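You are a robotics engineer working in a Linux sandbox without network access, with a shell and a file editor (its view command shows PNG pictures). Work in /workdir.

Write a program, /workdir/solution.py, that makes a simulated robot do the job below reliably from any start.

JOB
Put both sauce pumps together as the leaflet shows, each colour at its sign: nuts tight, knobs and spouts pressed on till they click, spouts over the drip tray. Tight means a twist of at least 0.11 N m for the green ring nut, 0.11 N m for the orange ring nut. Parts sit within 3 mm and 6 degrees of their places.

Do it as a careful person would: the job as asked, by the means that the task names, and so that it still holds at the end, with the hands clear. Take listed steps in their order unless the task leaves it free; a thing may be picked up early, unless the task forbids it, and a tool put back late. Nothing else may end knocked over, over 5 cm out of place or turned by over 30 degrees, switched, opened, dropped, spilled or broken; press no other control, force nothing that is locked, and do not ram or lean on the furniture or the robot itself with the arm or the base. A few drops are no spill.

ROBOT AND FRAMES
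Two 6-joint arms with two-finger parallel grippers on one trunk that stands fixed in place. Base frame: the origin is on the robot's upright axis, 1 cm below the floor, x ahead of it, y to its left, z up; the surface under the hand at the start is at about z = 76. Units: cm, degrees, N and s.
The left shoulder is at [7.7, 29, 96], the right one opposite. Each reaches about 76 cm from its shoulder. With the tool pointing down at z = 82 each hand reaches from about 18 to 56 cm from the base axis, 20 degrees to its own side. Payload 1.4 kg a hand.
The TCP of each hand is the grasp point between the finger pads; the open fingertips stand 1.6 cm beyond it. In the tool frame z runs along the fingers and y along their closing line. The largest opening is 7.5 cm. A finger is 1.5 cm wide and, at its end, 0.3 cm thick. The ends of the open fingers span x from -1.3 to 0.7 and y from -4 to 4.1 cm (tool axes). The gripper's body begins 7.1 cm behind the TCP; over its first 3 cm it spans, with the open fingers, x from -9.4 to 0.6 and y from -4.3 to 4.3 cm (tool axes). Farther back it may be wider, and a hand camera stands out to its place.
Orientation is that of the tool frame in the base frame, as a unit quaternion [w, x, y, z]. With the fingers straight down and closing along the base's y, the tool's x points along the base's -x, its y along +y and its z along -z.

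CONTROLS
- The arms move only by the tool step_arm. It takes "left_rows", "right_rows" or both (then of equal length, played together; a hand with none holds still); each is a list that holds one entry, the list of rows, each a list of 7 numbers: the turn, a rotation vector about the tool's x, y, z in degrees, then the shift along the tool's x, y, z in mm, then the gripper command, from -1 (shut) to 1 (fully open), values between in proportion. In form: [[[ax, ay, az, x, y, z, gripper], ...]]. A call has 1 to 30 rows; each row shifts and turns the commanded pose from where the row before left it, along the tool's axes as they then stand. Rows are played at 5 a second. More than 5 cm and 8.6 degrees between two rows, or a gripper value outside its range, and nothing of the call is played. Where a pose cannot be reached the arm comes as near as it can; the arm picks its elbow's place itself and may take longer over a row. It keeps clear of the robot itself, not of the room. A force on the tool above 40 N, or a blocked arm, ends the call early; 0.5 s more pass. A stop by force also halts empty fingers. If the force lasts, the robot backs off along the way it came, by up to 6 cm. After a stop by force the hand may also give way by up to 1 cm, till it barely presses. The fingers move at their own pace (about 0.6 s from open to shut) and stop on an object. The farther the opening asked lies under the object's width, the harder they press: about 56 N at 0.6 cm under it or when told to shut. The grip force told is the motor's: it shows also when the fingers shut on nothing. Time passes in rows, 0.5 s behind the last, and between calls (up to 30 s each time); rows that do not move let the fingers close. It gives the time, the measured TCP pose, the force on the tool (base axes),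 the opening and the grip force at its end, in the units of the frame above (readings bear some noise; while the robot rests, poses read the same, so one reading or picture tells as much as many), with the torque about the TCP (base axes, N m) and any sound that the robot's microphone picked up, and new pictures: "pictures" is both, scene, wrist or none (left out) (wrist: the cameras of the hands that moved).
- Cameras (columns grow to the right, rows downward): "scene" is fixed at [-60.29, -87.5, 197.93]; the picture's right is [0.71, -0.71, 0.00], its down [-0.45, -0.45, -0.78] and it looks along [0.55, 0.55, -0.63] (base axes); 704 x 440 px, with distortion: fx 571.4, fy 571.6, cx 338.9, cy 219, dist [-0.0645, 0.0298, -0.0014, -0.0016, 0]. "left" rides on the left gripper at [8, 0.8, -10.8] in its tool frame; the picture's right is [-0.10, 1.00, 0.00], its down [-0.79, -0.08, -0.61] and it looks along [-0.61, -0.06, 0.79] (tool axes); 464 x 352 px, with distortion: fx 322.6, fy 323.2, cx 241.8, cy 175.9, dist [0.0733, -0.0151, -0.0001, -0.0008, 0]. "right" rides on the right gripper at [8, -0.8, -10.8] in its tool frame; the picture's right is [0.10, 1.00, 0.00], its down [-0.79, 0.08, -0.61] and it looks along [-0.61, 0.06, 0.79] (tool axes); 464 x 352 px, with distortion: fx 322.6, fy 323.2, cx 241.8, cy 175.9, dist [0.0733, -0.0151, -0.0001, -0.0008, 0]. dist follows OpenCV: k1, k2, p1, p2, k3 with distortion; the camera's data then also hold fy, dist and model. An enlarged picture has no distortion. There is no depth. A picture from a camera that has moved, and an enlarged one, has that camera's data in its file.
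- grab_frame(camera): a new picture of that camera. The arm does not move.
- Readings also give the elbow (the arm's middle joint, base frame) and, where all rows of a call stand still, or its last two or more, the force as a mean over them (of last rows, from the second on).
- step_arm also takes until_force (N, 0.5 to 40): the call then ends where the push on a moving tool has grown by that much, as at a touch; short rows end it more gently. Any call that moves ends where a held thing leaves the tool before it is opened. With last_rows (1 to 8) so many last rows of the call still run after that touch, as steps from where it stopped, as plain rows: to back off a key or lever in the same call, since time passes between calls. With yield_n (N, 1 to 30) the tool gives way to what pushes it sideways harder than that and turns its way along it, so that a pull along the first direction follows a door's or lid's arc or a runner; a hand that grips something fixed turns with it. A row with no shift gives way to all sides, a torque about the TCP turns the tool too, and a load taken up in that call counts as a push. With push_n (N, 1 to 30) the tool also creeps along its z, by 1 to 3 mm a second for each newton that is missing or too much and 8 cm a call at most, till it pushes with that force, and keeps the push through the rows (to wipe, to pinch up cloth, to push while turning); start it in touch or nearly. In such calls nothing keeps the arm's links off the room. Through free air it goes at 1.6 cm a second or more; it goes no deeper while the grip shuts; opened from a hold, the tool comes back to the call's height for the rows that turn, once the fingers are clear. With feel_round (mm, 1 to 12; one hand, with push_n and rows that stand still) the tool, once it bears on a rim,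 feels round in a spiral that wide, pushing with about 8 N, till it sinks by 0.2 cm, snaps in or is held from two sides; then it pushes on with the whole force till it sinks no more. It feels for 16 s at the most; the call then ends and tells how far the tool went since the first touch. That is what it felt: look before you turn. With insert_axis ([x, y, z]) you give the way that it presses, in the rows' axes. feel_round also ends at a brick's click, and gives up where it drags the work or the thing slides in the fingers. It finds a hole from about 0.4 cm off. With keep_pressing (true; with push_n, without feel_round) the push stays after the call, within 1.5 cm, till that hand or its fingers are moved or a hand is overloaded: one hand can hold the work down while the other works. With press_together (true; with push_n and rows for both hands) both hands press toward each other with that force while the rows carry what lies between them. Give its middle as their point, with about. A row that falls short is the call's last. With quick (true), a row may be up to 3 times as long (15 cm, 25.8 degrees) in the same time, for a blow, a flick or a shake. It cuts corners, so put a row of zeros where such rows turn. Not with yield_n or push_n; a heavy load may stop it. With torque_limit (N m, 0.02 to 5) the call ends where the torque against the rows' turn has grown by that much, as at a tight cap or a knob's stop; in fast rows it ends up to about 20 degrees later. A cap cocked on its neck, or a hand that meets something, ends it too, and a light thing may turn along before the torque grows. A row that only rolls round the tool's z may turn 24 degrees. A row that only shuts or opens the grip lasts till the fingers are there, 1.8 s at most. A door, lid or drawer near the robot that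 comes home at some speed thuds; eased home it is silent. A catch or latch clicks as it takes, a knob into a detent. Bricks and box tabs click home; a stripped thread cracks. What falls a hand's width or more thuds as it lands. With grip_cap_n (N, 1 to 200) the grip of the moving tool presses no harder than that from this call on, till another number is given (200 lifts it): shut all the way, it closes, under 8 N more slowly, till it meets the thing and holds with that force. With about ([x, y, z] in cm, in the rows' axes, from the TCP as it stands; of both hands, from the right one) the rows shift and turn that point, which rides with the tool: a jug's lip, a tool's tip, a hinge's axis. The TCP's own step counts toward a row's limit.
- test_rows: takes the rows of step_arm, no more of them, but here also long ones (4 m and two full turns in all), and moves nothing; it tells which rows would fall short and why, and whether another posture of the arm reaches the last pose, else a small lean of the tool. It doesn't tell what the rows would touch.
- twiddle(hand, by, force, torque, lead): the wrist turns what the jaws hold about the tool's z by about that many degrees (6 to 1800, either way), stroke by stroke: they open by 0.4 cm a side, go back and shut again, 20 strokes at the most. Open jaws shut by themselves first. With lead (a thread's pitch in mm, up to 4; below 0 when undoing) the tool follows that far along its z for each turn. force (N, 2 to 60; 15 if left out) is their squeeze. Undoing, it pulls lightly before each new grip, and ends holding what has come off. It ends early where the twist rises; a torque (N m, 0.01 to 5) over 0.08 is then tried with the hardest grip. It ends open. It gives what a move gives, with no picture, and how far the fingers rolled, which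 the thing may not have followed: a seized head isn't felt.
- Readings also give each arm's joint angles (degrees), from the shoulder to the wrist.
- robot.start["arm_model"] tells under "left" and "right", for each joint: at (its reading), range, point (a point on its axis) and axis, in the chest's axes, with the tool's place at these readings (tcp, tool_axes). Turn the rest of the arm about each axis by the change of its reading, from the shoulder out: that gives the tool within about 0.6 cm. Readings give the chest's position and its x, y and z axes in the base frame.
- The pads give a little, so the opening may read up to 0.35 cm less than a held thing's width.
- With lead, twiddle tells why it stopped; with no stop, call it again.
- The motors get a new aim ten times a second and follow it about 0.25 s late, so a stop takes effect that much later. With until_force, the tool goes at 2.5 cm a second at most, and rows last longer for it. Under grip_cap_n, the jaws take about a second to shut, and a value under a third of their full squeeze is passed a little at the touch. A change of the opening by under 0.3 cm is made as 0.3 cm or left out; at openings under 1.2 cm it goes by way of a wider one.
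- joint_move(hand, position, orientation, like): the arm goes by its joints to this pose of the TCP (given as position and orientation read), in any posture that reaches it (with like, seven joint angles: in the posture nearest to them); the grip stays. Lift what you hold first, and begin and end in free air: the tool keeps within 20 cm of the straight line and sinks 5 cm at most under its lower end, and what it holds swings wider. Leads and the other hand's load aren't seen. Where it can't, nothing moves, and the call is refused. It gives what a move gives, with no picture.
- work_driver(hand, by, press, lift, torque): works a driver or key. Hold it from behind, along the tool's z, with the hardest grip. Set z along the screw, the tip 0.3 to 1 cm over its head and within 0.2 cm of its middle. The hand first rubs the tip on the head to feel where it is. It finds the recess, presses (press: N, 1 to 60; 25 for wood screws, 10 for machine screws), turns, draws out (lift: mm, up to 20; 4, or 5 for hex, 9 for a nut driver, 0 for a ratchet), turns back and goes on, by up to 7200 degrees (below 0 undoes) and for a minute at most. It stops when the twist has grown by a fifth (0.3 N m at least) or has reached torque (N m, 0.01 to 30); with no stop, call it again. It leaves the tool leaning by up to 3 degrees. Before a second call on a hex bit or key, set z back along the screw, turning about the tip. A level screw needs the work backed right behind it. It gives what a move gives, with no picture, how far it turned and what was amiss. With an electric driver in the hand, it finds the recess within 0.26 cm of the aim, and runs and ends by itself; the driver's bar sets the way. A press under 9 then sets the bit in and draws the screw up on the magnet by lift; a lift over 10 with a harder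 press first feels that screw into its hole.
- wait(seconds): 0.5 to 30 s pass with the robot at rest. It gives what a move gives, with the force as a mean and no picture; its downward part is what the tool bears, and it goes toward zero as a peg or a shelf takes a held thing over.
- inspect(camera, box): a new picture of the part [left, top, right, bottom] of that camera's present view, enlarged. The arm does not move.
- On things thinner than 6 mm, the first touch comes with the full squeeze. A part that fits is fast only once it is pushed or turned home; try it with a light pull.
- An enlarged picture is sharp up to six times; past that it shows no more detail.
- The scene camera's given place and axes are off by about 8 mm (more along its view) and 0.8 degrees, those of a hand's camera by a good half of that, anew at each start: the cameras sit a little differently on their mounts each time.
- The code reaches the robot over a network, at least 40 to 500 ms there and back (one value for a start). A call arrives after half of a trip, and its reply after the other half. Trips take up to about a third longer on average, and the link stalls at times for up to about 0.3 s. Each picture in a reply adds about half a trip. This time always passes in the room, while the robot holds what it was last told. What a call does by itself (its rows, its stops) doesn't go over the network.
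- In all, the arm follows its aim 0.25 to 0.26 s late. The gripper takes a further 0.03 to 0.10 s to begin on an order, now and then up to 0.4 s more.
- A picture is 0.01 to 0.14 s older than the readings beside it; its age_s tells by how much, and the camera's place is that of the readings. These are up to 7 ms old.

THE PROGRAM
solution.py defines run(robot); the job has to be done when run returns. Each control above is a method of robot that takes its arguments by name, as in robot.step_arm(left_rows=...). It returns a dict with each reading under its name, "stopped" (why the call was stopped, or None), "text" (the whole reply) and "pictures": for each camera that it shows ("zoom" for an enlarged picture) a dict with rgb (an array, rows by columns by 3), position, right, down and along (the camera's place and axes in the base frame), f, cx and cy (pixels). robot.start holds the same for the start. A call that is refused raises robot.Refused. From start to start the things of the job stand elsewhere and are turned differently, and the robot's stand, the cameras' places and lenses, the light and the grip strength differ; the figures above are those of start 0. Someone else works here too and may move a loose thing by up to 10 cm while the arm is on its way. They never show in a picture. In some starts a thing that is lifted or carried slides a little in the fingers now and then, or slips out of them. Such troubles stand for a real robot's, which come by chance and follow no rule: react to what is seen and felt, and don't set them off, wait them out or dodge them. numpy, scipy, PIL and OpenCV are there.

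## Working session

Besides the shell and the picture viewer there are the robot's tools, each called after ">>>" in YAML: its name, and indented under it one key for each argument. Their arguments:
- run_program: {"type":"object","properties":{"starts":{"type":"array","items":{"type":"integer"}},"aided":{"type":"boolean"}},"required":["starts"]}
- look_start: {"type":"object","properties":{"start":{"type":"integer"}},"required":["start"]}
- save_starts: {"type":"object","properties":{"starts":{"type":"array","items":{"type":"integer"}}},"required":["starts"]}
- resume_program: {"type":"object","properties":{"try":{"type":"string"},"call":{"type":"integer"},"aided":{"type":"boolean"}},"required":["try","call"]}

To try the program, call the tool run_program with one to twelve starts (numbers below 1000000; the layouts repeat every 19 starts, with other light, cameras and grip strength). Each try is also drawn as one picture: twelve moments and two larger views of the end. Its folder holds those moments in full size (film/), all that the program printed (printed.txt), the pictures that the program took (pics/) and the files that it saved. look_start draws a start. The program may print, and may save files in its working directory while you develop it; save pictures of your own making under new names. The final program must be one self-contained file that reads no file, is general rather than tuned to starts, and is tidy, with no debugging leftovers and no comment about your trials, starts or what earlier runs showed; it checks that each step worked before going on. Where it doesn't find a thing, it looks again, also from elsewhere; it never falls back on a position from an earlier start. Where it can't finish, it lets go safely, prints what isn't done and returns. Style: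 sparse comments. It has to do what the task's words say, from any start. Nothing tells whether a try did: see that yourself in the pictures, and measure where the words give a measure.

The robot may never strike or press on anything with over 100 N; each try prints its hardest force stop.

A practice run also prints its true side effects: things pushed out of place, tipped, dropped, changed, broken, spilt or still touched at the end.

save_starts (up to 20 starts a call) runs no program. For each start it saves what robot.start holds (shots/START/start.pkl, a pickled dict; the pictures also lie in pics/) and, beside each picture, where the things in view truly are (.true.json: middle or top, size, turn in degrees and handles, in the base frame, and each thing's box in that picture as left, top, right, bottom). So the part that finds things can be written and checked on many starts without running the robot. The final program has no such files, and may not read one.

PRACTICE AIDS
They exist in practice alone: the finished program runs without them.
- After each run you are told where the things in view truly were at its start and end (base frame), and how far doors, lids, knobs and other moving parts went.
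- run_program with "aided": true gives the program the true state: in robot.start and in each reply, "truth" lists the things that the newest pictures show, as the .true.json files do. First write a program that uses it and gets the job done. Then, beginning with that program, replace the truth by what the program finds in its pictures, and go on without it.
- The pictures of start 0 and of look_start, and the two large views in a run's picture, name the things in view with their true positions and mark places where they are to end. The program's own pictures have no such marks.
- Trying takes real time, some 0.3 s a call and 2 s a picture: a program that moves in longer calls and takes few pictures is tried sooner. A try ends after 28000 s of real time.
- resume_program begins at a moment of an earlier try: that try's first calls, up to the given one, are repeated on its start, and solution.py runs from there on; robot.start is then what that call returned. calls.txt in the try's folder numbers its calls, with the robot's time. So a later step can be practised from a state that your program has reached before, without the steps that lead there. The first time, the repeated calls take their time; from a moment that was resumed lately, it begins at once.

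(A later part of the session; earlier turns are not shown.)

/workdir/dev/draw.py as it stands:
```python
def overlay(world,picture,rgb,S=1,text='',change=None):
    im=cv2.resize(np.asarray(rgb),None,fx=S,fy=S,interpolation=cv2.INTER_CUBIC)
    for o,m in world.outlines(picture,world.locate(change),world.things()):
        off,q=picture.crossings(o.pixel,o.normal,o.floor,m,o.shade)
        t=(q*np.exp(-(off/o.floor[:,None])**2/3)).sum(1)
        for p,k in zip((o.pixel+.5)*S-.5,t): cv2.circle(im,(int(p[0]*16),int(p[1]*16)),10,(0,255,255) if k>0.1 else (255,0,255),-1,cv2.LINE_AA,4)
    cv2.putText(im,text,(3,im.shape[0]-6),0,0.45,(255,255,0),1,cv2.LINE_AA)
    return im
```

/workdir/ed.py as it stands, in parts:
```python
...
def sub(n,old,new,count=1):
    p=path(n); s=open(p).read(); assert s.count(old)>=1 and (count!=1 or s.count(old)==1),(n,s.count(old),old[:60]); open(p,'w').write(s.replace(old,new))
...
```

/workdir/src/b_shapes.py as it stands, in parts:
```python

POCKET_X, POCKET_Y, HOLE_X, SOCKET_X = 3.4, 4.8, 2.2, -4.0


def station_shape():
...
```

```bash
cd /workdir && cat src/i_plan.py; sed -n 1,200p src/j_job.py
```

```text
# ---------------------------------------------------------------- choosing a grasp

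Plan = collections.namedtuple("Plan", "cost arm grasp width goal spare", defaults=[None])
FINGER_RIM = np.r_[np.linspace((0.8, -1.6), (0.65, 1.6), 9), [(0.2, 1.6), (-0.3, 1.6)], np.linspace((-0.75, 1.6), (-4.1, -2.1), 12)]


def finger_rims(openings):
    return [(x, side * opening / 2, z) for x, z in FINGER_RIM for opening in openings for side in (1, -1)]


def remembered(method):
    """Keeps a planner's results for each arm and pose."""
    def lookup(self, arm, T, *more):
        key = method, arm, (T.round(2) + 0.0).tobytes(), more
        if key not in self.results:
            self.results[key] = method(self, arm, T, *more)
        return self.results[key]
    return lookup


class Planner:
    """Finds a grasp with which a part can be both taken and put where it is to go."""

    def __init__(self, scene, part):
        self.scene, self.part, self.results = scene, part, {}
        moving = [thing for thing in scene.world.things() if thing is part or any(thing.rests_on(arm.tool) for arm in scene.arms)]
        self.things, self.cloud = [thing for thing in scene.world.things() if thing not in moving], part.arm.obstacles(moving)

    def grasps(self, start):
        part, best, leans, offsets = self.part, 15, range(-30, 66, 5), [(0, 0)]
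        if lies(start):
            best, leans, offsets = 65, [*range(45, 96, 5), 105, 120, *range(-120, -59, 15)], [(0, 0), (0, -0.25), (0, -0.5)]
        elif isinstance(part.shape, Sphere):
            offsets = [(0, 0), (0.3, 0), (-0.3, 0)]
        for grip in part.side_grips if lies(start) else part.kind.grips:
            for yaw, lean, (x, z) in itertools.product(range(0, 360, grip.every), leans, offsets):
                grasp = tool_pose((grip.x, 0, grip.z), yaw, lean) @ shift(x, 0, z - part.higher) @ inv(PAD)
                _, slant, upward = (start @ grasp)[2, :3]
                if upward < -0.4 and abs(slant) < 0.6 and not (lies(start) and self.fouls(grasp, grip.width)):
                    cost = grip.penalty + abs(lean - best) - min(lean, 0) + 60 * abs(slant) + 30 * np.hypot(x, z)
                    yield cost + 7 * abs(grip.x) + 2 * grip.x * np.cos(np.radians(yaw)), grasp, grip.width

    def fouls(self, grasp, width):
        rims = apply(grasp, finger_rims([width + 0.25]))
        return any(solid.distance(rims).min() < 0 for solid in self.part.shape.solids)

    @remembered
    def effort(self, arm, T, lift, twist):
        """How awkward it is for the hand to be at T, to rise from there and to twist either way."""
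        heading = arm.heading(T[:3, 3])
        swing = abs(wrap(yaw_of(T @ turn(Z, 90)) - 90 - heading))
        leans_back = T[2, 0] > 0.1
        if swing > 110 or twist and leans_back or arm.margin(T) < 1:
            return np.inf
        if heading * arm.side < -35 and arm.apart(T, self.scene.parking(arm.partner)) < 22:
            return np.inf
        pad = pose((T @ PAD)[:3, 3])
        margin = min(map(arm.margin, [raised(T, lift)] + [pad @ turn(Z, a) @ inv(pad) @ T for a in {-twist, 0, twist}]))
        return swing / 5 + 2 * max(0, 15 - margin) if margin > 1 else np.inf

    @remembered
    def room(self, arm, T, width, spare):
        """The least gap to anything else while the hand comes down to T and shuts."""
        swept = finger_rims(np.linspace(width + 0.25, width + spare + 0.6, 5))
        gap = self.scene.world.gap(apply(T, swept), self.things)
        for up, wider in ((0, spare), (3.5, 2 * spare)):
            gap = min(gap, arm.room(raised(T, up), self.cloud, min(width + wider, FULL_OPENING))) if gap > 0 else gap
        return gap if gap <= 0 or arm.clears_trunk([raised(T, up) for up in (8, 4, 0)], 0.5) else 0

    def risk(self, arm, T):
        """The cost of a grasp that the camera cannot watch or that is like one which has failed."""
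        alike = sum(norm(between(T, earlier) * [1, 1, 1, 4, 4, 4]) < 1.6 for earlier in self.part.vain_grasps)
        return 30 * alike + 25 * (not arm.overlooks(raised(T, 3), (T @ PAD)[:3, 3]))

    def carry(self, start, goals, lift, twist=0):
        plans = []
        for (cost, grasp, width), arm in itertools.product(self.grasps(start), self.scene.arms):
            cost += self.effort(arm, start @ grasp, 8, self.part.kind.wiggle * (not lies(start)))
            if cost < np.inf:
                cost += self.risk(arm, start @ grasp) + 45 * (arm is not self.part.pump.arm)
                plans += [Plan(cost + self.effort(arm, goal @ grasp, lift, twist), arm, grasp, width, goal) for goal in goals]
        offers = [(plan._replace(cost=plan.cost + cramped, spare=spare), gap) for plan in plans if plan.cost < np.inf
                  for gap, spare, cramped in ((0.2, 1.6, 0), (0.15, 1.0, 40), (0, 1.0, 100))]
        for plan, gap in sorted(offers, key=lambda offer: offer[0].cost):
            if all(self.room(plan.arm, T @ plan.grasp, plan.width, plan.spare) > gap for T in (start, plan.goal)):
                return plan
        return None

    def to_seat(self, start):
        """A spout that lies is first just stood in its socket, whichever way it then points."""
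        part, kind = self.part, self.part.kind
        spins = range(-90, 91, 15) if kind.period == 360 and lies(start) else range(0, 360, kind.period or 15)
        goals = [part.seat() @ shift(z=kind.release) @ turn(Z, spin) for spin in spins]
        return self.carry(start, goals, part.depth() + 2 - kind.release, 24 * (kind.fixing == "screws"))

    def vacant(self, place, posture):
        around, own = apply(inv(place), self.cloud), apply(posture, self.part.shape.cloud)[:, :2]
        around = around[around[:, 2] > 0.25, :2]
        return not ((around > own.min(0) - 0.6) & (around < own.max(0) + 0.6)).all(1).any()

    def to_stopover(self):
        """A way to a free place from which the part can be taken on to its seat."""
        part, start, period = self.part, self.part.pose(), self.part.kind.period
        posture, yaws, spins = np.eye(4), (0, 30, -30, 90, -90) if period > 90 else (0,), range(0, 360, period or 15)
        if lies(start):
            posture, yaws, spins = max(part.falls, key=lambda T: T[2, :3] @ start[2, :3]), (90, -90, 0, 50, -50, 120, -120), (0,)
        places = [self.scene.station.pose() @ shift(-13.9, y) for y in (0, -4, 4)]
        for y, x, pump in itertools.product(range(-8, 11, 3), (-4, -8, 0, 4, 8, 12), self.scene.pumps):
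            places.append(pump.tray.pose() @ shift(x, pump.arm.side * y))
        for place, yaw in itertools.product(places, yaws) if self.carry(start, [start], 5) else ():
            if self.vacant(place @ turn(Z, yaw), posture):
                rest = place @ turn(Z, yaw) @ posture
                plan = self.carry(start, [rest @ turn(Z, spin) for spin in spins], 5)
                if plan and self.to_seat(rest):
                    return plan
        return None


# ---------------------------------------------------------------- the job

IN_GRIP = np.r_[0.06, 0.03, 0.06, np.radians([0.7, 1.0, 1.0])]
SLID = np.r_[0.4, 0.05, 0.4, np.radians([2, 6, 3.5])]
PITCH, TIGHT = 0.3, 0.33


@contextlib.contextmanager
def reported():
    try:
        yield
    except Exception as trouble:
        print(f"Trouble: {trouble}.")


class Job(Scene):
    def confirm(self, part):
        """Looks closely at a part that is about to be taken, and at its neighbours."""
        if not part.arm.overlooks(part.arm.goal(), part.points().mean(0)):
            self.look(part.arm)
            return
        part.loosen(play(0.05, 0, 0, 0.5), pose(R=part.pose()[:3, :3].T))
        fit = self.sees(part.arm, part, 3.5)
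        gone = [other for other in self.parts if other in fit.missing() and not (other.done or other.faint)] if fit else [part]
        if gone:
            self.recall(gone[0])
            raise Trouble(f"the {gone[0].name} was not where it had been")

    def recall(self, part):
        """Finds a part anew; if it has not moved, it is merely hard to see from close by."""
        arm, tray, before, part.lost = part.pump.arm, part.pump.tray, part.pose(), True
        self.park(arm.partner)
        arm.opening = FULL_OPENING
        self.face(arm, apply(tray.pose(), (0, 0, 2)), distance=36)
        if self.unmoved(arm, tray) or part.parent is not tray:
            part.faint = self.seek(part) and norm(between(before, part.pose())) < 0.6
        else:
            part.lost = False
        return not part.lost

    def seize(self, part, plan):
        arm, grasp = plan.arm, plan.grasp
        part.arm, part.width, part.spare = arm, plan.width, plan.spare
        hover = part.points()[:, 2].max() - (part.pose() @ grasp @ PAD)[2, 3] + 1.8
        self.park(arm.partner)
        arm.opening = min(part.width + 2 * part.spare, FULL_OPENING)
        part.vain_grasps.append(part.pose() @ grasp)
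        if not arm.overlooks(raised(part.pose() @ grasp, hover + 1.5), part.points().mean(0)):
            self.face(arm, part.points().mean(0), 0, 0, 20)
            self.confirm(part)
        arm.travel(raised(part.pose() @ grasp, hover + 1.5))
        self.confirm(part)
        arm.opening = min(part.width + part.spare, FULL_OPENING)
        arm.settle(raised(part.pose() @ grasp, hover), part.spare / 8)
        self.confirm(part)
        if arm.reach(part.pose() @ grasp, 0.13 if isinstance(part.shape, Sphere) else 0.25) > 0.6:
            raise Trouble(f"the {arm.hand} hand met something at the {part.name}")
        arm.grip(0, part.kind.squeeze)
        part.faint = False
        if not part.gripped():
            part.higher += 0.12 if arm.width > part.width else -0.12
            raise Trouble(f"the {arm.hand} hand missed the {part.name}")
        part.vain_grasps.pop()
        part.origin, held = part.pose(), inv(arm.tool.pose()) @ part.pose()
        held = shift(y=-(held @ grasp @ PAD)[1, 3]) @ held
        part.put(arm.tool, held, IN_GRIP * (1 + 2 * lies(part.origin)), inv(held) @ PAD)

    def take(self, part, plan):
        arm, height = plan.arm, max(3.5, part.depth() + 1 - part.rise()) if part.miss() < 1.5 else 3.5
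        self.seize(part, plan)
        part.pump.tray.loosen(play(0.06, 0, 0, 0.2))
        if part.kind.wiggle and not lies(part.origin):
            self.twist_out(part)
        else:
            arm.move(raised(arm.goal(), height), 0.6)
        self.check_grip(part)

    def twist_out(self, part):
        """Turning to and fro keeps a stem from jamming in its holder and lifting that too."""
        arm, T, foot = part.arm, part.arm.tool.pose(), pose(part.pose()[:3, 3])
        holder = self.station if part.miss() < 1.5 else part.pump.tray
        at_rest = self.fit(arm.picture()).score(holder)
        angles = part.kind.wiggle * np.tile([0.5, 1, 0.5, 0, -0.5, -1, -0.5, 0], 12)
        for _ in range(3):
            arm.follow([raised(foot, 0.05 * i) @ turn(Z, angle) @ inv(foot) @ T for i, angle in enumerate(angles)], free=False)
            if self.fit(arm.picture()).score(holder) > at_rest / 2 - 0.05:
                return
            arm.move(raised(T, 0.5), 0.4, free=False)
        part.lose(part.origin)
        raise Trouble(f"the {part.name} does not come out of its holder")

    def check_grip(self, part):
        if not part.gripped():
            raise Trouble(f"the {part.name} is not in the {part.arm.hand} hand")

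    def fetch(self, part):
        """Where no grasp serves, the part or one that crowds it is first put somewhere else."""
        for _ in range(3):
            if plan := Planner(self, part).to_seat(part.pose()):
                part.spin = yaw_of(inv(part.seat()) @ plan.goal)
                self.take(part, plan)
                return
            gaps = {other: self.world.gap(part.points(), [other]) for other in self.parts if other.known() and not other.done}
            if not any(self.relocate(other) for other in sorted(gaps, key=lambda other: (other is not part, gaps[other])) if gaps[other] < 3):
                break
        raise Trouble(f"no way to take the {part.name}")

    def relocate(self, part):
        if plan := Planner(self, part).to_stopover():
            self.take(part, plan)
            self.put_down(part, plan.goal)
        return plan

    def put_down(self, part, T):
        arm = part.arm
        arm.travel(raised(T, 4) @ inv(part.T))
        self.world.accept(self.fit_held(part, [arm.picture()]))
        arm.settle(raised(T, 3) @ inv(part.T), 0.1, part.T[:3, 3])
        arm.move(raised(T, -0.3) @ inv(part.T), 0.3, free=False)
        self.check_grip(part)
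        part.set_down(T)
        self.leave(part, part.points()[:, 2].max())

    def leave(self, part, top):
        arm = part.arm
        arm.grip(part.width + 0.75 * part.spare)
        if tilt_of(arm.goal()) < 112:
            arm.move(arm.goal() @ shift(z=-2.5), 0.5)
        arm.move(raised(arm.goal(), top + 3 - (arm.goal() @ PAD)[2, 3]), 0.6)

    def carrying(self, part, height):
        """The tool's pose that holds a part at some height on the way to its seat."""
        return part.on_way(height) @ inv(part.T)

    def bring(self, part, swing):
        """Carries a part to over its place, if it can be done at a height that clears all of the station."""
        arm = part.arm
        for _ in range(3):
            self.park(arm.partner)
            cloud, seat = arm.obstacles(), part.seat()[2, 3]
            top = max(apply(t.pose(), t.shape.cloud)[:, 2].max() for t in self.world.things() if t.rests_on(self.station))
            poses = [self.carrying(part, z - seat) for z in np.linspace(top + 1.5, part.mouth()[2] + 1.2, 6)]
            arm.travel(next((T for T in poses if arm.margin(T) > 4 and arm.room(T, cloud) > 1), poses[-1]))
            self.check_grip(part)
            self.stand_by(arm.partner, part.mouth(), swing)
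            if self.unmoved(arm.partner, self.station):
                return
        raise Trouble("the station does not stay in its place")

    def fit_held(self, part, pictures):
        """Allows for the part having sunk, swung or spun between the fingers."""
        slides = [PAD @ turn(Y, angle) @ inv(PAD) @ part.T @ shift(z=-sunk) for sunk in (0, 0.6) for angle in (0, -8, 8, -16, 16, -26, 26)]
        spins = [part.T @ turn(Z, angle) for angle in (-12, 12, -28, 28) if part.kind.period]
        return self.likeliest(part, slides + spins + [part.T @ shift(z=-1.2)], SLID, pictures, inv(part.T) @ PAD)

    def sight(self, part):
        """Both hands look closely at a part and the mouth that it is to enter."""
        self.check_grip(part)
        points = np.vstack([part.points(), part.mouth() + ring(2, -1.5, 4)])
        fit = self.fit_held(part, [arm.picture(points[points[:, 2] > part.mouth()[2] - 4]) for arm in self.arms])
        if fit.score(self.station) < 0.35:
            raise Trouble(f"the place of the {part.name} is not in sight")
        if fit.proof(part) < 0.22 and not isinstance(part.shape, Sphere):
            raise Trouble(f"the {part.name} is not to be seen in the hand")
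        self.world.accept(fit)
        return fit

    def jostled(self, pump):
        self.station.loosen(play(0.08, 0, 0, 0.4))
        for part in self.parts:
            if part.pump is pump and part.done:
                part.rattle()

    def work_in(self, part, goal):
        """Lowers a part, then presses lightly and rubs ever more widely, till it has sunk to a height over its seat."""
        part.arm.move(self.carrying(part, goal - 0.4), 0.3, free=False)
        for radius in (0, 0.2, 0.35, 0.5):
            if part.rise() < goal:
                break
            T = self.carrying(part, part.rise() - 0.6)
            part.arm.bear(T, (T @ part.T)[:3, 3], 1.8, radius, 6 * radius * bool(part.kind.period))
        return part.rise() < goal

    def lower(self, part):
        kind = part.kind
        stages = [part.depth() - kind.recess - 0.5, kind.release + 0.15]
        entered = all(self.work_in(part, goal) for goal in stages if goal >= stages[1])
        return entered and (kind.fixing != "clicks" or lies(part.origin) or self.press(part))

    def insert(self, part):
        arm, accuracy = part.arm, part.kind.accuracy
        self.jostled(part.pump)
        self.sight(part)
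        for _ in range(3):
            for _ in range(3):
                arm.settle(self.carrying(part, part.depth() + 0.5), accuracy, part.T[:3, 3])
                self.sight(part)
                if part.miss() < 1.3 * accuracy and part.skew() < 2:
```

```bash
cd /workdir && sed -n 200,400p src/j_job.py; cat dev/dry.py; cat sm.sh; cat ed.py; cat build.py
```

```text
                if part.miss() < 1.3 * accuracy and part.skew() < 2:
                    break
            if self.lower(part):
                return
            part.loosen(IN_GRIP, inv(part.T) @ PAD)
            self.jostled(part.pump)
            self.sight(part)
            arm.move(self.carrying(part, part.depth() + 1), 0.5, free=False)
        raise Trouble(f"the {part.name} does not go in")

    def press(self, part):
        """Pushes a part down ever harder, till it clicks, and eases off."""
        arm, T = part.arm, self.carrying(part, 0)
        foot, clicks = (T @ part.T)[:3, 3], arm.clicks
        for force in range(6, 50, 2):
            arm.bear(T, foot, force)
            part.fast = arm.clicks > clicks
            if part.fast or norm(arm.force) > 34:
                break
        arm.run([arm.tool.joints(T)] * 8, False, np.outer(np.linspace(1, 0, 8), arm.strain(T, foot, force)))
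        return part.fast

    def stroke(self, nut):
        """The angles, in the order of tightening, through which the hand can swing round the nut."""
        arm = nut.arm
        cloud = arm.obstacles(nut.pump.parts.values())

        def free(angle):
            poses = [nut.hand(angle, rise) for rise in (0, 2)]
            return all(arm.margin(T) > 4 and arm.apart(T) > 20 and arm.room(T, cloud, 5.4) > 0.6 for T in poses)

        runs = [list(run) for good, run in itertools.groupby(range(120, -121, -8), free) if good]
        angles = max(runs, key=len, default=[])
        if len(angles) < 4:
            raise Trouble(f"no room to turn the {nut.name}")
        spare = max(0, len(angles) - 20) // 2
        return np.array(angles[spare:len(angles) - spare])

    def regrip(self, nut, angle, to_angle):
        arm, rise = nut.arm, nut.rise()
        arm.grip(nut.width + 1.5)
        arm.follow([nut.hand(a, rise + 1.3) for a in np.linspace(angle, to_angle, abs(to_angle - angle) // 8 + 2)], free=False)
        self.jostled(nut.pump)
        nut.put(nut.base(), nut.home @ shift(z=rise), play(0.04, 0.02, 0.5, 1))
        self.look(arm, apply(nut.seat(), ring(3, 0, 6)))
        lowest = apply(nut.grasp, finger_rims([0]))[:, 2].min()
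        arm.reach(nut.hand(to_angle, nut.rise() + 0.6 - lowest), 0.3)
        arm.grip(0, 21 if nut.turned < 1500 else 26)
        self.check_grip(nut)

    def twist(self, nut, angles):
        """Turns the gripped nut through the angles, or till it resists; gives the angle reached and whether it did."""
        arm, rise = nut.arm, nut.rise()
        height = (inv(nut.seat()) @ arm.tool.pose() @ inv(nut.grasp))[2, 3]
        for some in np.array_split(angles[1:], len(angles) // 2 if rise < 0.2 else 1):
            sunk = PITCH * (angles[0] - some) / 360
            path = [nut.hand(a, height - 0.1 - down) for a, down in zip(some, sunk)]
            arm.run([arm.tool.joints(T) for T in path], False, [arm.strain(T, nut.seat()[:3, 3], 2.5) for T in path])
            resists = arm.torque[2] > TIGHT
            if resists:
                break
        arm.move(nut.hand(some[-1] + 2 * resists, height - sunk[-1]), free=False)
        nut.T, nut.turned = nut.home @ shift(z=max(rise - 0.95 * sunk[-1], 0)), nut.turned + angles[0] - some[-1]
        return some[-1], resists

    def screw(self, nut):
        """Turns the nut down stroke by stroke, till it resists and does so again from a new grip.

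        The grip is light enough to slip before the thread is strained."""
        arm, angle, resisted = nut.arm, 0, False
        self.park(arm.partner)
        angles = self.stroke(nut)
        if arm.opening:
            arm.opening = nut.width + 2
            arm.travel(nut.hand(0, nut.depth() + 1.5))
            self.look(arm)
            arm.move(nut.hand(0, nut.rise() + 1.3), 0.5)
        for _ in range(1800 // np.ptp(angles) + 2):
            self.regrip(nut, angle, angles[0])
            angle, resists = self.twist(nut, angles)
            if resists and resisted and angles[0] - angle <= 48:
                return
            resisted = resists
        raise Trouble(f"the {nut.name} does not get tight")

    def check_seat(self, part):
        """Looks whether a part sits in its place, or has stuck on the way in."""
        kind = part.kind
        if kind.fixing == "sinks":
            part.T = part.home @ shift(z=min(kind.release, part.depth() - 0.2))
            if self.sees(part.arm, part):
                raise Trouble(f"the {part.name} has not sunk into its barrel")
            part.T = part.home
            return
        stuck = [part.home @ shift(z=rise) for rise in np.arange(0, part.depth() + 0.3, 0.35)]
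        stuck += [part.T @ turn(Z, angle) for angle in (0, -12, 12, -28, 28) if kind.period]
        for swing in (0, 30, -30, None):
            points = part.points()
            pictures = [arm.picture(points[points[:, 2] > points[:, 2].max() - 5], 2.5) for arm in self.arms]
            fit = self.likeliest(part, stuck, play(0.3, 0.2, 4, 5), pictures)
            if fit.proof(part) > GLIMPSED:
                break
            if swing is None:
                part.lost = not part.fast
                raise Trouble(f"the {part.name} is not to be seen in its place")
            self.park(part.arm.partner)
            self.face(part.arm, part.mouth(), swing, 20, 26)
        self.world.accept(fit)
        offset = inv(part.home) @ part.T
        askew = tilt_of(offset) > 4 + 2 * kind.loose[2] or kind.period and abs(yaw_of(offset)) > 4.5
        if abs(offset[2, 3]) > 0.2 + 2.5 * kind.loose[1] or askew or kind.fixing == "clicks" and not part.fast:
            raise Trouble(f"the {part.name} is not properly in its place")

    def attempt(self, part, swing):
        if part.lost and not self.recall(part):
            raise Trouble(f"the {part.name} was not found")
        if not part.fast:
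            if not part.held():
                self.fetch(part)
            self.bring(part, swing)
            self.insert(part)
            self.check_grip(part)
        if part.held():
            self.jostled(part.pump)
            part.settle_in()
        if part.kind.fixing == "screws":
            self.screw(part)
        if not part.arm.opening:
            self.leave(part, max(part.mouth()[2], part.points()[:, 2].max()))
        part.loosen(play(z=0.12))
        self.check_seat(part)

    def recover(self, keep=None):
        """Takes stock after a mishap, lifts the hands clear and puts back what they are not to keep."""
        for part in filter(Part.held, self.parts):
            if part.fast:
                part.settle_in()
            elif not part.gripped():
                part.lose(part.pose())
        for arm in self.arms:
            if not arm.opening and not any(part.parent is arm.tool for part in self.parts):
                arm.grip(max(arm.width, 1.2) + 1.2)
            arm.rise_clear()
        for part in filter(Part.held, self.parts):
            if part is not keep:
                self.park(part.arm.partner)
                self.put_down(part, part.origin)

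    def install(self, part):
        """After several failures, the grasp or the find itself is doubted."""
        for number, swing in enumerate((0, 0, -20, 15, -35, 0) * 2):
            with reported():
                doubtful = number == 6 and part.parent is self.world.table and part.miss() > 1.5
                if number:
                    self.recover(None if number == 6 else part)
                if doubtful:
                    self.seek(part, but=[part.pose()])
                self.attempt(part, swing)
                part.done = True
            if part.done or part.vain_searches > 3:
                return

    def assemble(self):
        for _ in range(3):
            with reported():
                self.survey()
                break
        else:
            return
        for part in self.parts:
            self.install(part)
            if not (part.done or part.fast):
                return

    def withdraw(self):
        with reported():
            self.recover()
        for arm in 2 * sorted(self.arms, key=lambda arm: -abs(arm.goal()[1, 3] - self.station.pose()[1, 3])):
            with reported():
                self.park(arm)


def run(robot):
    job = Job(robot)
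    job.assemble()
    job.withdraw()
    missing = [part.name for part in job.parts if not part.done]
    print(f"Not done: {', '.join(missing)}." if missing else "Both pumps are put together.")
# dry run: perfect vision and tracking, checks planning on made-up layouts
exec(open('/workdir/dev/replay.py').read())
class FF:
    outlines=[]
    def missing(s): return set()
    def score(s,t): return 1
    def proof(s,t): return 0 if t.rests_on(CUR.station) and t.kind.fixing=='sinks' else 1
World.fit=Scene.fit=lambda *a,**k:FF(); World.accept=lambda *a:None; Arm.picture=lambda *a,**k:None
Part.gripped=lambda s:True; Job.press=lambda s,p:setattr(p,'fast',True) or True
LOG=[]
def screw(s,nut):
    s.park(nut.arm.partner); a=s.stroke(nut); nut.T=nut.home
    if np.ptp(a)<70: LOG.append(f'{nut.name[0]}stroke{np.ptp(a)}')
Job.screw=screw
_take=Job.take
def take(s,part,plan):
    if plan.cost>85 or plan.arm is not part.pump.arm: LOG.append(f'{short(part)}:{plan.arm.hand[0]}{180-tilt_of(plan.grasp):.0f}/{plan.cost:.0f}')
    _take(s,part,plan)
Job.take=take
_so=Planner.to_stopover
def so(s):
    t=time.time(); r=_so(s); LOG.append(f'RELAY {short(s.part)} {time.time()-t:.0f}s'); return r
Planner.to_stopover=so
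def dry(x,y,yaw,moves={}):
    global CUR
    sc=CUR=Job(Fake(0)); LOG.clear()
    sc.station.parent.T=shift(x,y,-0.2)@turn(Z,yaw); sc.station.lost=False
    for p in sc.pumps: p.tray.lost=False
    for p in sc.parts: p.lost=False
    for a in sc.arms: FRICTION[:]=0; FRICTION_PER_CM[:]=0; a.move(tool_pose((27,a.side*27,104),0,12))
    for i,T in moves.items(): sc.parts[i].T=sc.parts[i].T@T
    for p in sc.parts:
        try: sc.attempt(p,0)
        except Trouble as e:
            LOG.append(f'FAIL {p.name}: {e}'); p.put(p.base(),p.home,play())
            for a in sc.arms: a.opening=5; a.move(tool_pose((27,a.side*32,104),0,12))
        p.done=True
    sc.withdraw(); print((x,y,yaw),*LOG,flush=True)
if __name__=='__main__':
    for a in sys.argv[1:]: t=time.time(); dry(*eval(a))
date
for d in runs/$1_start*; do echo "--- $d"; grep -E "^==|Trouble|to_stop|Error|heard|^real|Not done|Both pumps|step_arm" $d/printed.txt | awk '/^==/{h=$0; if($2=="end")print; next} {if(h)print h; h=""; print}' | cut -c1-${2:-170}; done
# usage inside python: from ed import sub; sub('f_arm', old, new)
import glob
def path(n): 
    g=glob.glob(f'/workdir/src/{n}*.py') or glob.glob(f'/workdir/dev/{n}*.py'); assert len(g)==1,g; return g[0]
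def sub(n,old,new,count=1):
    p=path(n); s=open(p).read(); assert s.count(old)>=1 and (count!=1 or s.count(old)==1),(n,s.count(old),old[:60]); open(p,'w').write(s.replace(old,new))
def redo(n,name,new,cls=None):
    """replace a def (method or function) by name"""
    import ast
    p=path(n); s=open(p).read(); t=ast.parse(s); L=s.split('\n')
    scope=[c for c in t.body if isinstance(c,ast.ClassDef) and c.name==cls][0] if cls else t
    f=[x for x in ast.walk(scope) if isinstance(x,(ast.FunctionDef,ast.ClassDef)) and x.name==name]; assert len(f)==1,(name,len(f)); f=f[0]
    a=min([f.lineno]+[d.lineno for d in f.decorator_list])-1
    L[a:f.end_lineno+(0 if new.strip() else 1)]=new.strip('\n').split('\n') if new.strip() else []; open(p,'w').write('\n'.join(L))
import glob,sys
s=''.join(open(f).read() for f in sorted(glob.glob('/workdir/src/*.py')))
if len(sys.argv)>1:
    s+=open('/workdir/dev/hooks.py').read()+open('/workdir/dev/draw.py').read()+'\n'+'\n'.join(sys.argv[2:])+'\n'+open(sys.argv[1]).read()
open('/workdir/solution.py','w').write(s); compile(s,'solution.py','exec'); print(s.count('\n'),'lines')
```

```bash
cd /workdir && cat > e.py <<'E'
from ed import *
sub('b_','POCKET_X, POCKET_Y, HOLE_X, SOCKET_X = 3.4, 4.8, 2.2, -4.0\n','POCKET_X, POCKET_Y, HOLE_X, SOCKET_X = 3.4, 4.8, 2.2, -4.0\nTRUNK = np.array([16.0, 44.0, 86.0])\n')
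E
python3 e.py; nproc; cat dev/fake.py | head -60; for a in 35.5,2.5,-4 55.3,-2,-5 34,17,5 38.2,17.4,3; do (time python3 dev/dry.py $a) 2>&1 | tail -5 & done; wait
```

```text
2
# crude offline robot: perfect tracking, start pictures only -> syntax and planning checks
class Fake:
    class Refused(Exception): pass
    def __init__(s,n):
        s.start=pickle.load(open(f'/workdir/shots/{n}/start.pkl','rb')); s.r={k:v for k,v in s.start.items() if k!='pictures'}; s.r['stopped']=None; s.r['text']=''
    def step_arm(s,**k):
        for h in SIDE:
            if h+'_rows' in k:
                T=quatT(s.r[h+'_position'],s.r[h+'_orientation'])
                assert 0<len(k[h+'_rows'][0])<=30
                for row in k[h+'_rows'][0]:
                    assert norm(np.array(row[:3]))<8.6 and norm(np.array(row[3:6]))<50
                    T=nudged(T,np.r_[np.array(row[3:6])/10,np.radians(row[:3])])
                s.r[h+'_position']=T[:3,3]; s.r[h+'_orientation']=np.roll(Rotation.from_matrix(T[:3,:3]).as_quat(),1); s.r[h+'_gripper_width']=3.75*(row[6]+1)
        return dict(s.r)
    def inspect(s,camera,box): return dict(pictures={'zoom':s.start['pictures'][camera]},text='')
    def test_rows(s,**k):
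        s.tests=getattr(s,'tests',0)+1
        for h in SIDE:
            if h+'_rows' in k:
                T=quatT(s.r[h+'_position'],s.r[h+'_orientation']); kin=Kinematics(s.start,h)
                for row in k[h+'_rows'][0]:
                    T=nudged(T,np.r_[np.array(row[3:6])/10,np.radians(row[:3])])
                    if kin.clearance(T)<0.1: return dict(text="the arm would meet the robot's body")
        return dict(text='every row is in reach')
(55.3, -2, -5)

real	0m41.658s
user	0m20.554s
sys	0m0.084s
(34, 17, 5)

real	0m47.089s
user	0m24.128s
sys	0m0.087s
(38.2, 17.4, 3)

real	0m49.154s
user	0m26.298s
sys	0m0.095s
(35.5, 2.5, -4) RELAY onut 5s onut:l45/212

real	0m53.781s
user	0m30.980s
sys	0m0.088s
```

```bash
cd /workdir && python3 build.py dev/x_first.py 'A,B=0,20' && cat dev/x_first.py && cat dev/hooks.py
```

```text
2218 lines
def run(robot):
    try:
        sc=dev_job(robot)
        if 'FROM' not in globals(): sc.survey()
        exec(globals().get('PRE',''))
        for part in sc.parts[A:B]:
            checkpoint(sc,part.name); sc.install(part)
            if not (part.done or part.fast): break
        checkpoint(sc,'end')
    except Exception: traceback.print_exc(file=sys.stdout)
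    try: sc.withdraw()
    except Exception: traceback.print_exc(file=sys.stdout)
    print('real',time.time()-DEV.t0); print(' '*3000)


# ================================================================ DEV HOOKS
import pickle,time,os,sys,traceback
from PIL import Image
np.set_printoptions(precision=2,suppress=True,linewidth=200)
class DEV: calls=0; scene=None; n=0; truth=None; t0=time.time(); last=None
class Spy:
    def __init__(s,r): s._r=r; s.start=r.start; s.Refused=r.Refused
    def __getattr__(s,name):
        f=getattr(s._r,name)
        def g(**k):
            r=f(**k); DEV.calls+=1
            if r.get('truth'): DEV.truth=r['truth']
            if 'time_s' in r: DEV.last=r
            if name=='step_arm' and max(r['left_wrist_torque'][2],r['right_wrist_torque'][2])>0.17: print('   Mz',r['left_wrist_torque'][2],r['right_wrist_torque'][2])
            ex=[l for l in r['text'].split('\n') if l and not l.startswith(('left_','right_','chest','time_s','left joints','right joints','truth'))] if name!='inspect' else []
            ex=[l for l in ex if not ('rows' in l and 'played' in l and len(l)<40)]
            if ex or r.get('stopped'): print(f'   [{DEV.calls}] {name}:',r.get('stopped'),ex)
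            return r
        return g
def dev_state(sc):
    w=sc.world; ix={f:i for i,f in enumerate(w.frames)}
    simple=lambda o:{k:(v.copy() if isinstance(v,np.ndarray) else v) for k,v in o.__dict__.items() if isinstance(v,(np.ndarray,float,int,bool,np.floating,np.integer,np.bool_))}
    return dict(P=w.P.astype(np.float64),frames=[(ix.get(f.parent),simple(f)) for f in w.frames],arms=[simple(a) for a in sc.arms],calls=DEV.calls,hands=[sc.arms.index(p.arm) for p in sc.parts])
def dev_restore(sc,st):
    w=sc.world; w.P=st['P'].copy()
    for f,(p,d) in zip(w.frames,st['frames']): f.parent=None if p is None else w.frames[p]; f.__dict__.update({k:v for k,v in d.items() if k!='height'})
    for a,d in zip(sc.arms,st['arms']): a.__dict__.update(d)
    for i,p in enumerate(sc.parts):
        if 'hands' in st: p.arm=sc.arms[st['hands'][i]]
        else: p.done=p.rests_on(sc.station)
    DEV.calls=st['calls']
_pi=Picture.__init__
def _pinit(s,data,*a):
    _pi(s,data,*a); s.data={k:v for k,v in data.items() if k!='rgb'}; s.rgb=np.asarray(data['rgb']); s.call=DEV.calls; s.saved=False; s.truth=DEV.truth
Picture.__init__=_pinit
_fit=World.fit
def _wfit(s,pictures,skip=(),change=None,width=1.0):
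    for picture in pictures:
      if DEV.scene and not picture.saved:
        picture.saved=True; os.makedirs('looks',exist_ok=True); st=dev_state(DEV.scene)
        pickle.dump(dict(state=st,data=picture.data,cam=s.frames.index(picture.camera),skip=[s.frames.index(f) for f in [*skip,*picture.skip]],rgb=cv2.imencode('.png',picture.rgb)[1],truth=picture.truth),open(f'looks/{picture.call:04d}.pkl','wb'))
    DEV.pics=pictures
    DEV.fit=_fit(s,pictures,skip,change,width); return DEV.fit
World.fit=_wfit
def short(f): return ''.join(x[:1] if i==0 and ' ' in f.name else x[:4] for i,x in enumerate(f.name.split()))
_acc=World.accept
def _wacc(s,fit):
    _acc(s,fit)
    for p in DEV.pics if DEV.scene else ():
        print(f'   look {p.call} {p.camera.name[0]} x{p.f/332:.1f}',' '.join(f'{short(o.thing)}:{o.support*100:.0f}' for o in fit.outlines if o.picture is p))
        Image.fromarray(overlay(s,p,p.rgb,1,f'{p.call} {p.camera.name[0]}')).save(f'looks/{p.call:04d}.jpg',quality=88)
World.accept=_wacc
def pp(T): return f'{T[:3,3]} yaw {yaw_of(T):.1f} tilt {tilt_of(T):.1f}'
def dev_wrap(cls,name,fmt=None):
    f=getattr(cls,name)
    def g(s,*a,**k):
        r=f(s,*a,**k); print(f'  {name}[{DEV.calls}]',fmt(s,r,*a,**k) if fmt else ''); return r
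    setattr(cls,name,g)
dev_wrap(Arm,'settle',lambda s,r,T,tol,point=(0,0,1):f'err {apply(s.tool.pose(),point)-apply(T,point)} F {s.force}')
dev_wrap(Arm,'travel',lambda s,r,T:f'{s.hand} to {T[:3,3]} err {s.tool.pose()[:3,3]-T[:3,3]} q {np.degrees(s.tool.q).round()}')

def checkpoint(sc,tag):
    os.makedirs('cp',exist_ok=True); pickle.dump(dict(state=dev_state(sc),last={k:v for k,v in DEV.last.items() if k!='pictures'}),open(f'cp/{DEV.calls:04d}.pkl','wb')); print(f'== {tag} @call {DEV.calls} t={DEV.last["time_s"]:.0f} real={time.time()-DEV.t0:.0f}')
def dev_job(robot):
    spy=Spy(robot)
    if 'FROM' in globals():
        d='/workdir/runs/'+FROM[0].replace('s','_start',1); spy.start=pickle.load(open(d+'/start.pkl','rb'))
    pickle.dump(spy.start,open('start.pkl','wb'))
    sc=DEV.scene=Job(spy)
    if 'FROM' in globals():
        f=f'{d}/cp/{FROM[1]:04d}.pkl'; c=pickle.load(open(f if os.path.exists(f) else f.replace('/cp/','/looks/'),'rb')); dev_restore(sc,c['state']); DEV.last=c.get('last',{'time_s':0})
    return sc
dev_wrap(Arm,'grip',lambda s,r,*a,**k:f'{s.hand} {a} width {s.width} F {s.force} grip {s.reply[s.hand+"_finger_force"]}')
dev_wrap(Arm,'move',lambda s,r,T,*a,**k:f'{s.hand} err {s.tool.pose()[:3,3]-T[:3,3]} F {s.force} M {s.torque}')
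dev_wrap(Arm,'reach',lambda s,r,T,*a:f'{s.hand} err {((s.tool.pose()-T)@PAD[:,3])[:3]} F {s.force}')
_sees=Scene.sees
def sees(s,arm,part,*a):
    r=_sees(s,arm,part,*a); print(f'  sees[{DEV.calls}] {part.name} {bool(r)} {DEV.fit.proof(part):.2f} {pp(part.pose())}'); return r
Scene.sees=sees
dev_wrap(Scene,'finds',lambda s,r,arm,p:f'{p.name} {bool(r)} {r:.2f} {DEV.fit.proof(p):.2f} {pp(p.pose())}')
dev_wrap(Scene,'spot',lambda s,r,arm,t,*a:f'{t.name} {r} {pp(t.pose())}')
dev_wrap(Scene,'likeliest',lambda s,r,p,*a:f'{p.name} score {r.score(p):.2f} proof {r.proof(p):.2f} station {r.score(s.station):.2f}')
_fp=lambda s,r,*a:r and f'{s.part.name} {r.arm.hand} cost {r.cost:.0f} lean {180-tilt_of(r.grasp):.0f} pad {(r.grasp@PAD)[:3,3]} goal {pp(r.goal)}'
dev_wrap(Planner,'to_seat',_fp); dev_wrap(Planner,'to_stopover',_fp)
dev_wrap(Job,'sight',lambda s,r,part:f'{part.name} {r.score(part):.2f} off {pp(inv(part.seat()@turn(Z,part.spin))@part.pose())} pad {(inv(part.T)@PAD)[:3,3]} lean {180-tilt_of(part.T):.1f}')
dev_wrap(Arm,'bear',lambda s,r,T,p,*a:f'{a} d {apply(s.tool.pose()@inv(T),p)-p} F {s.force} M {s.torque}')
dev_wrap(Job,'work_in',lambda s,r,part,g:f'{r} rise {part.rise():.2f} goal {g:.2f} miss {part.miss():.2f}')
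dev_wrap(Job,'stroke',lambda s,r,*a:f'{r[[0,-1]]}')
dev_wrap(Job,'twist',lambda s,r,n,a:f'{r[0]} {r[1]} rise {n.rise():.2f} '+tr(n.pump.name+' ring'))
dev_wrap(Job,'check_seat',lambda s,r,p:f'{p.name} {pp(inv(p.seat())@p.pose())}')
dev_wrap(Job,'press',lambda s,r,p:f'{r}')
def tr(*names): return ' | '.join(f"{t['name'].split()[-1]} {t['centre']} y{t['yaw']:.0f} t{t['tilt']}" for t in DEV.truth or [] if any(n in t['name'] for n in names))
@contextlib.contextmanager
def reported():
    try: yield
    except Trouble as t: print(f"Trouble: {t}.")
    except Exception: print('Trouble: EXCEPTION'); traceback.print_exc(file=sys.stdout)
```

>>> run_program:
  starts: [41,40]

```text
start 41: the program ran to its end; ended at 1967 s after 1064 calls; force stops 0; side effects: none; picture: runs/044_start41/film.png
truly, at the start (base frame, cm): sauce station middle [38.2, 17.4, 77.2], turned -88.0 degrees; sauce jar middle [42.3, 35.5, 79.7], turned -85.0 degrees; green jar lid middle [41.3, 46.0, 76.8], turned -85.0 degrees; green pump barrel middle [22.0, 17.9, 79.8], turned 86.0 degrees; pump spring middle [21.1, 36.6, 77.4], turned -85.0 degrees; green piston middle [29.9, 39.2, 79.7], turned -85.0 degrees; portion collar middle [20.6, 42.0, 76.2], turned -85.0 degrees; sauce jar middle [45.5, 0.3, 79.7], turned -85.0 degrees; orange jar lid middle [46.5, -10.2, 76.8], turned -85.0 degrees; orange pump barrel middle [33.4, 1.2, 80.3], turned -85.0 degrees; valve ball middle [26.1, -1.0, 76.2], turned 118.0 degrees; pump spring middle [24.9, -4.7, 77.4], turned -85.0 degrees; orange piston middle [34.0, -5.6, 79.7], turned -85.0 degrees; portion collar middle [25.4, -10.1, 76.2], turned -85.0 degrees; green ring nut middle [20.0, 48.0, 76.3], turned -85.0 degrees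; green pump knob middle [25.9, 44.0, 76.7], turned -85.0 degrees
truly, at the end (base frame, cm): sauce station middle [38.2, 17.4, 77.2], turned -88.0 degrees; sauce jar middle [41.5, 22.3, 80.0], turned -89.0 degrees; green jar lid middle [41.5, 22.3, 84.9], turned -90.0 degrees; green pump barrel middle [43.7, 22.3, 82.1], turned -2.0 degrees; green piston middle [43.7, 22.3, 87.8], turned -123.0 degrees; portion collar middle [43.7, 22.3, 88.3], turned -128.0 degrees; sauce jar middle [41.7, 12.8, 80.0], turned -88.0 degrees; orange jar lid middle [41.6, 12.8, 84.9], turned -88.0 degrees; orange pump barrel middle [43.7, 13.0, 82.1], turned -88.0 degrees; orange piston middle [43.7, 13.0, 87.8], turned -63.0 degrees; portion collar middle [43.7, 13.0, 88.3], turned -113.0 degrees; green ring nut middle [43.7, 22.3, 86.6], turned -107.0 degrees; green pump knob middle [43.7, 22.3, 92.1], turned -167.0 degrees; green spout middle [34.9, 22.2, 88.3], turned -89.0 degrees; orange ring nut middle [43.7, 13.0, 86.6], turned -120.0 degrees; orange pump knob middle [43.7, 13.0, 92.1], turned -75.0 degrees

start 40: the program ran to its end; ended at 1988 s after 913 calls; force stops 0; side effects: none; picture: runs/044_start40/film.png
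truly, at the start (base frame, cm): sauce station middle [47.4, 1.0, 77.7], turned -83.0 degrees; sauce jar middle [54.7, 19.8, 80.1], turned -83.0 degrees; green jar lid middle [53.4, 30.2, 77.3], turned -83.0 degrees; green pump barrel middle [38.3, 14.7, 80.7], turned -146.0 degrees; valve ball middle [34.3, 4.8, 76.2], turned 138.0 degrees; pump spring middle [33.5, 20.2, 77.9], turned -83.0 degrees; green piston middle [42.2, 23.1, 80.1], turned -83.0 degrees; portion collar middle [32.8, 25.7, 76.7], turned -83.0 degrees; sauce jar middle [60.6, -14.9, 80.1], turned -83.0 degrees; orange jar lid middle [61.8, -25.3, 77.3], turned -83.0 degrees; orange pump barrel middle [44.7, -12.5, 80.7], turned -95.0 degrees; valve ball middle [39.4, -14.9, 76.7], turned -83.0 degrees; pump spring middle [40.1, -20.4, 77.9], turned -83.0 degrees; orange piston middle [49.2, -21.1, 80.1], turned -83.0 degrees; portion collar middle [40.8, -25.8, 76.7], turned -83.0 degrees; green ring nut middle [32.1, 31.6, 76.7], turned -83.0 degrees
truly, at the end (base frame, cm): sauce station middle [47.4, 1.0, 77.7], turned -83.0 degrees; sauce jar middle [50.3, 6.2, 80.4], turned -84.0 degrees; green jar lid middle [50.2, 6.2, 85.4], turned -84.0 degrees; green pump barrel middle [52.5, 6.5, 82.5], turned -176.0 degrees; pump spring middle [52.4, 6.5, 82.0], turned -88.0 degrees; green piston middle [52.4, 6.6, 88.2], turned -104.0 degrees; portion collar middle [52.5, 6.6, 88.7], turned -90.0 degrees; sauce jar middle [51.4, -3.3, 80.4], turned -84.0 degrees; orange jar lid middle [51.4, -3.3, 85.4], turned -84.0 degrees; orange pump barrel middle [53.6, -3.1, 82.5], turned -84.0 degrees; orange piston middle [53.5, -3.1, 88.2], turned -56.0 degrees; portion collar middle [53.6, -3.1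, 88.7], turned -55.0 degrees; green ring nut middle [52.5, 6.5, 87.0], turned -145.0 degrees; green pump knob middle [52.4, 6.6, 92.5], turned -102.0 degrees; green spout middle [43.7, 5.6, 88.7], turned -84.0 degrees; orange ring nut middle [53.6, -3.1, 87.0], turned -38.0 degrees
```

```bash
cd /workdir && ./sm.sh 044
```

```text
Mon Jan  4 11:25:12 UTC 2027
--- runs/044_start40
== green jar @call 59 t=112 real=106
Trouble: the green jar was not where it had been.
== green knob @call 742 t=1618 real=2417
   [780] step_arm: None ['heard: snap']
== orange knob @call 785 t=1707 real=2643
   [815] step_arm: None ['heard: snap']
== green spout @call 820 t=1779 real=2786
   [857] step_arm: None ['heard: snap']
== orange spout @call 862 t=1873 real=2982
   [904] step_arm: None ['heard: snap']
== end @call 909 t=1978 real=3180
== end @call 909 t=1978 real=3180
real 3186.4799451828003
--- runs/044_start41
== green lid @call 124 t=231 real=247
Trouble: the green lid was not where it had been.
== green barrel @call 190 t=348 real=363
   [200] step_arm: stopped in row 6 (left hand): the held thing left the tool; the commanded pose is now the measured one ['stopped in row 6 (left hand): the held thing l
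Trouble: stopped in row 6 (left hand): the held thing left the tool; the commanded pose is now the measured one.
== green ball @call 277 t=532 real=610
Trouble: the green ball was not where it had been.
   [388] step_arm: None ['heard: thud']
== orange ball @call 390 t=614 real=705
Trouble: the orange ball was not where it had been.
Trouble: the orange ball was not where it had been.
== green knob @call 902 t=1637 real=2477
   [931] step_arm: None ['heard: snap']
== orange knob @call 936 t=1704 real=2603
   [968] step_arm: None ['heard: snap']
== green spout @call 973 t=1773 real=2753
   [1006] step_arm: None ['heard: snap']
== orange spout @call 1011 t=1852 real=2889
   [1055] step_arm: None ['heard: snap']
== end @call 1060 t=1956 real=3063
== end @call 1060 t=1956 real=3063
real 3071.168301820755
```

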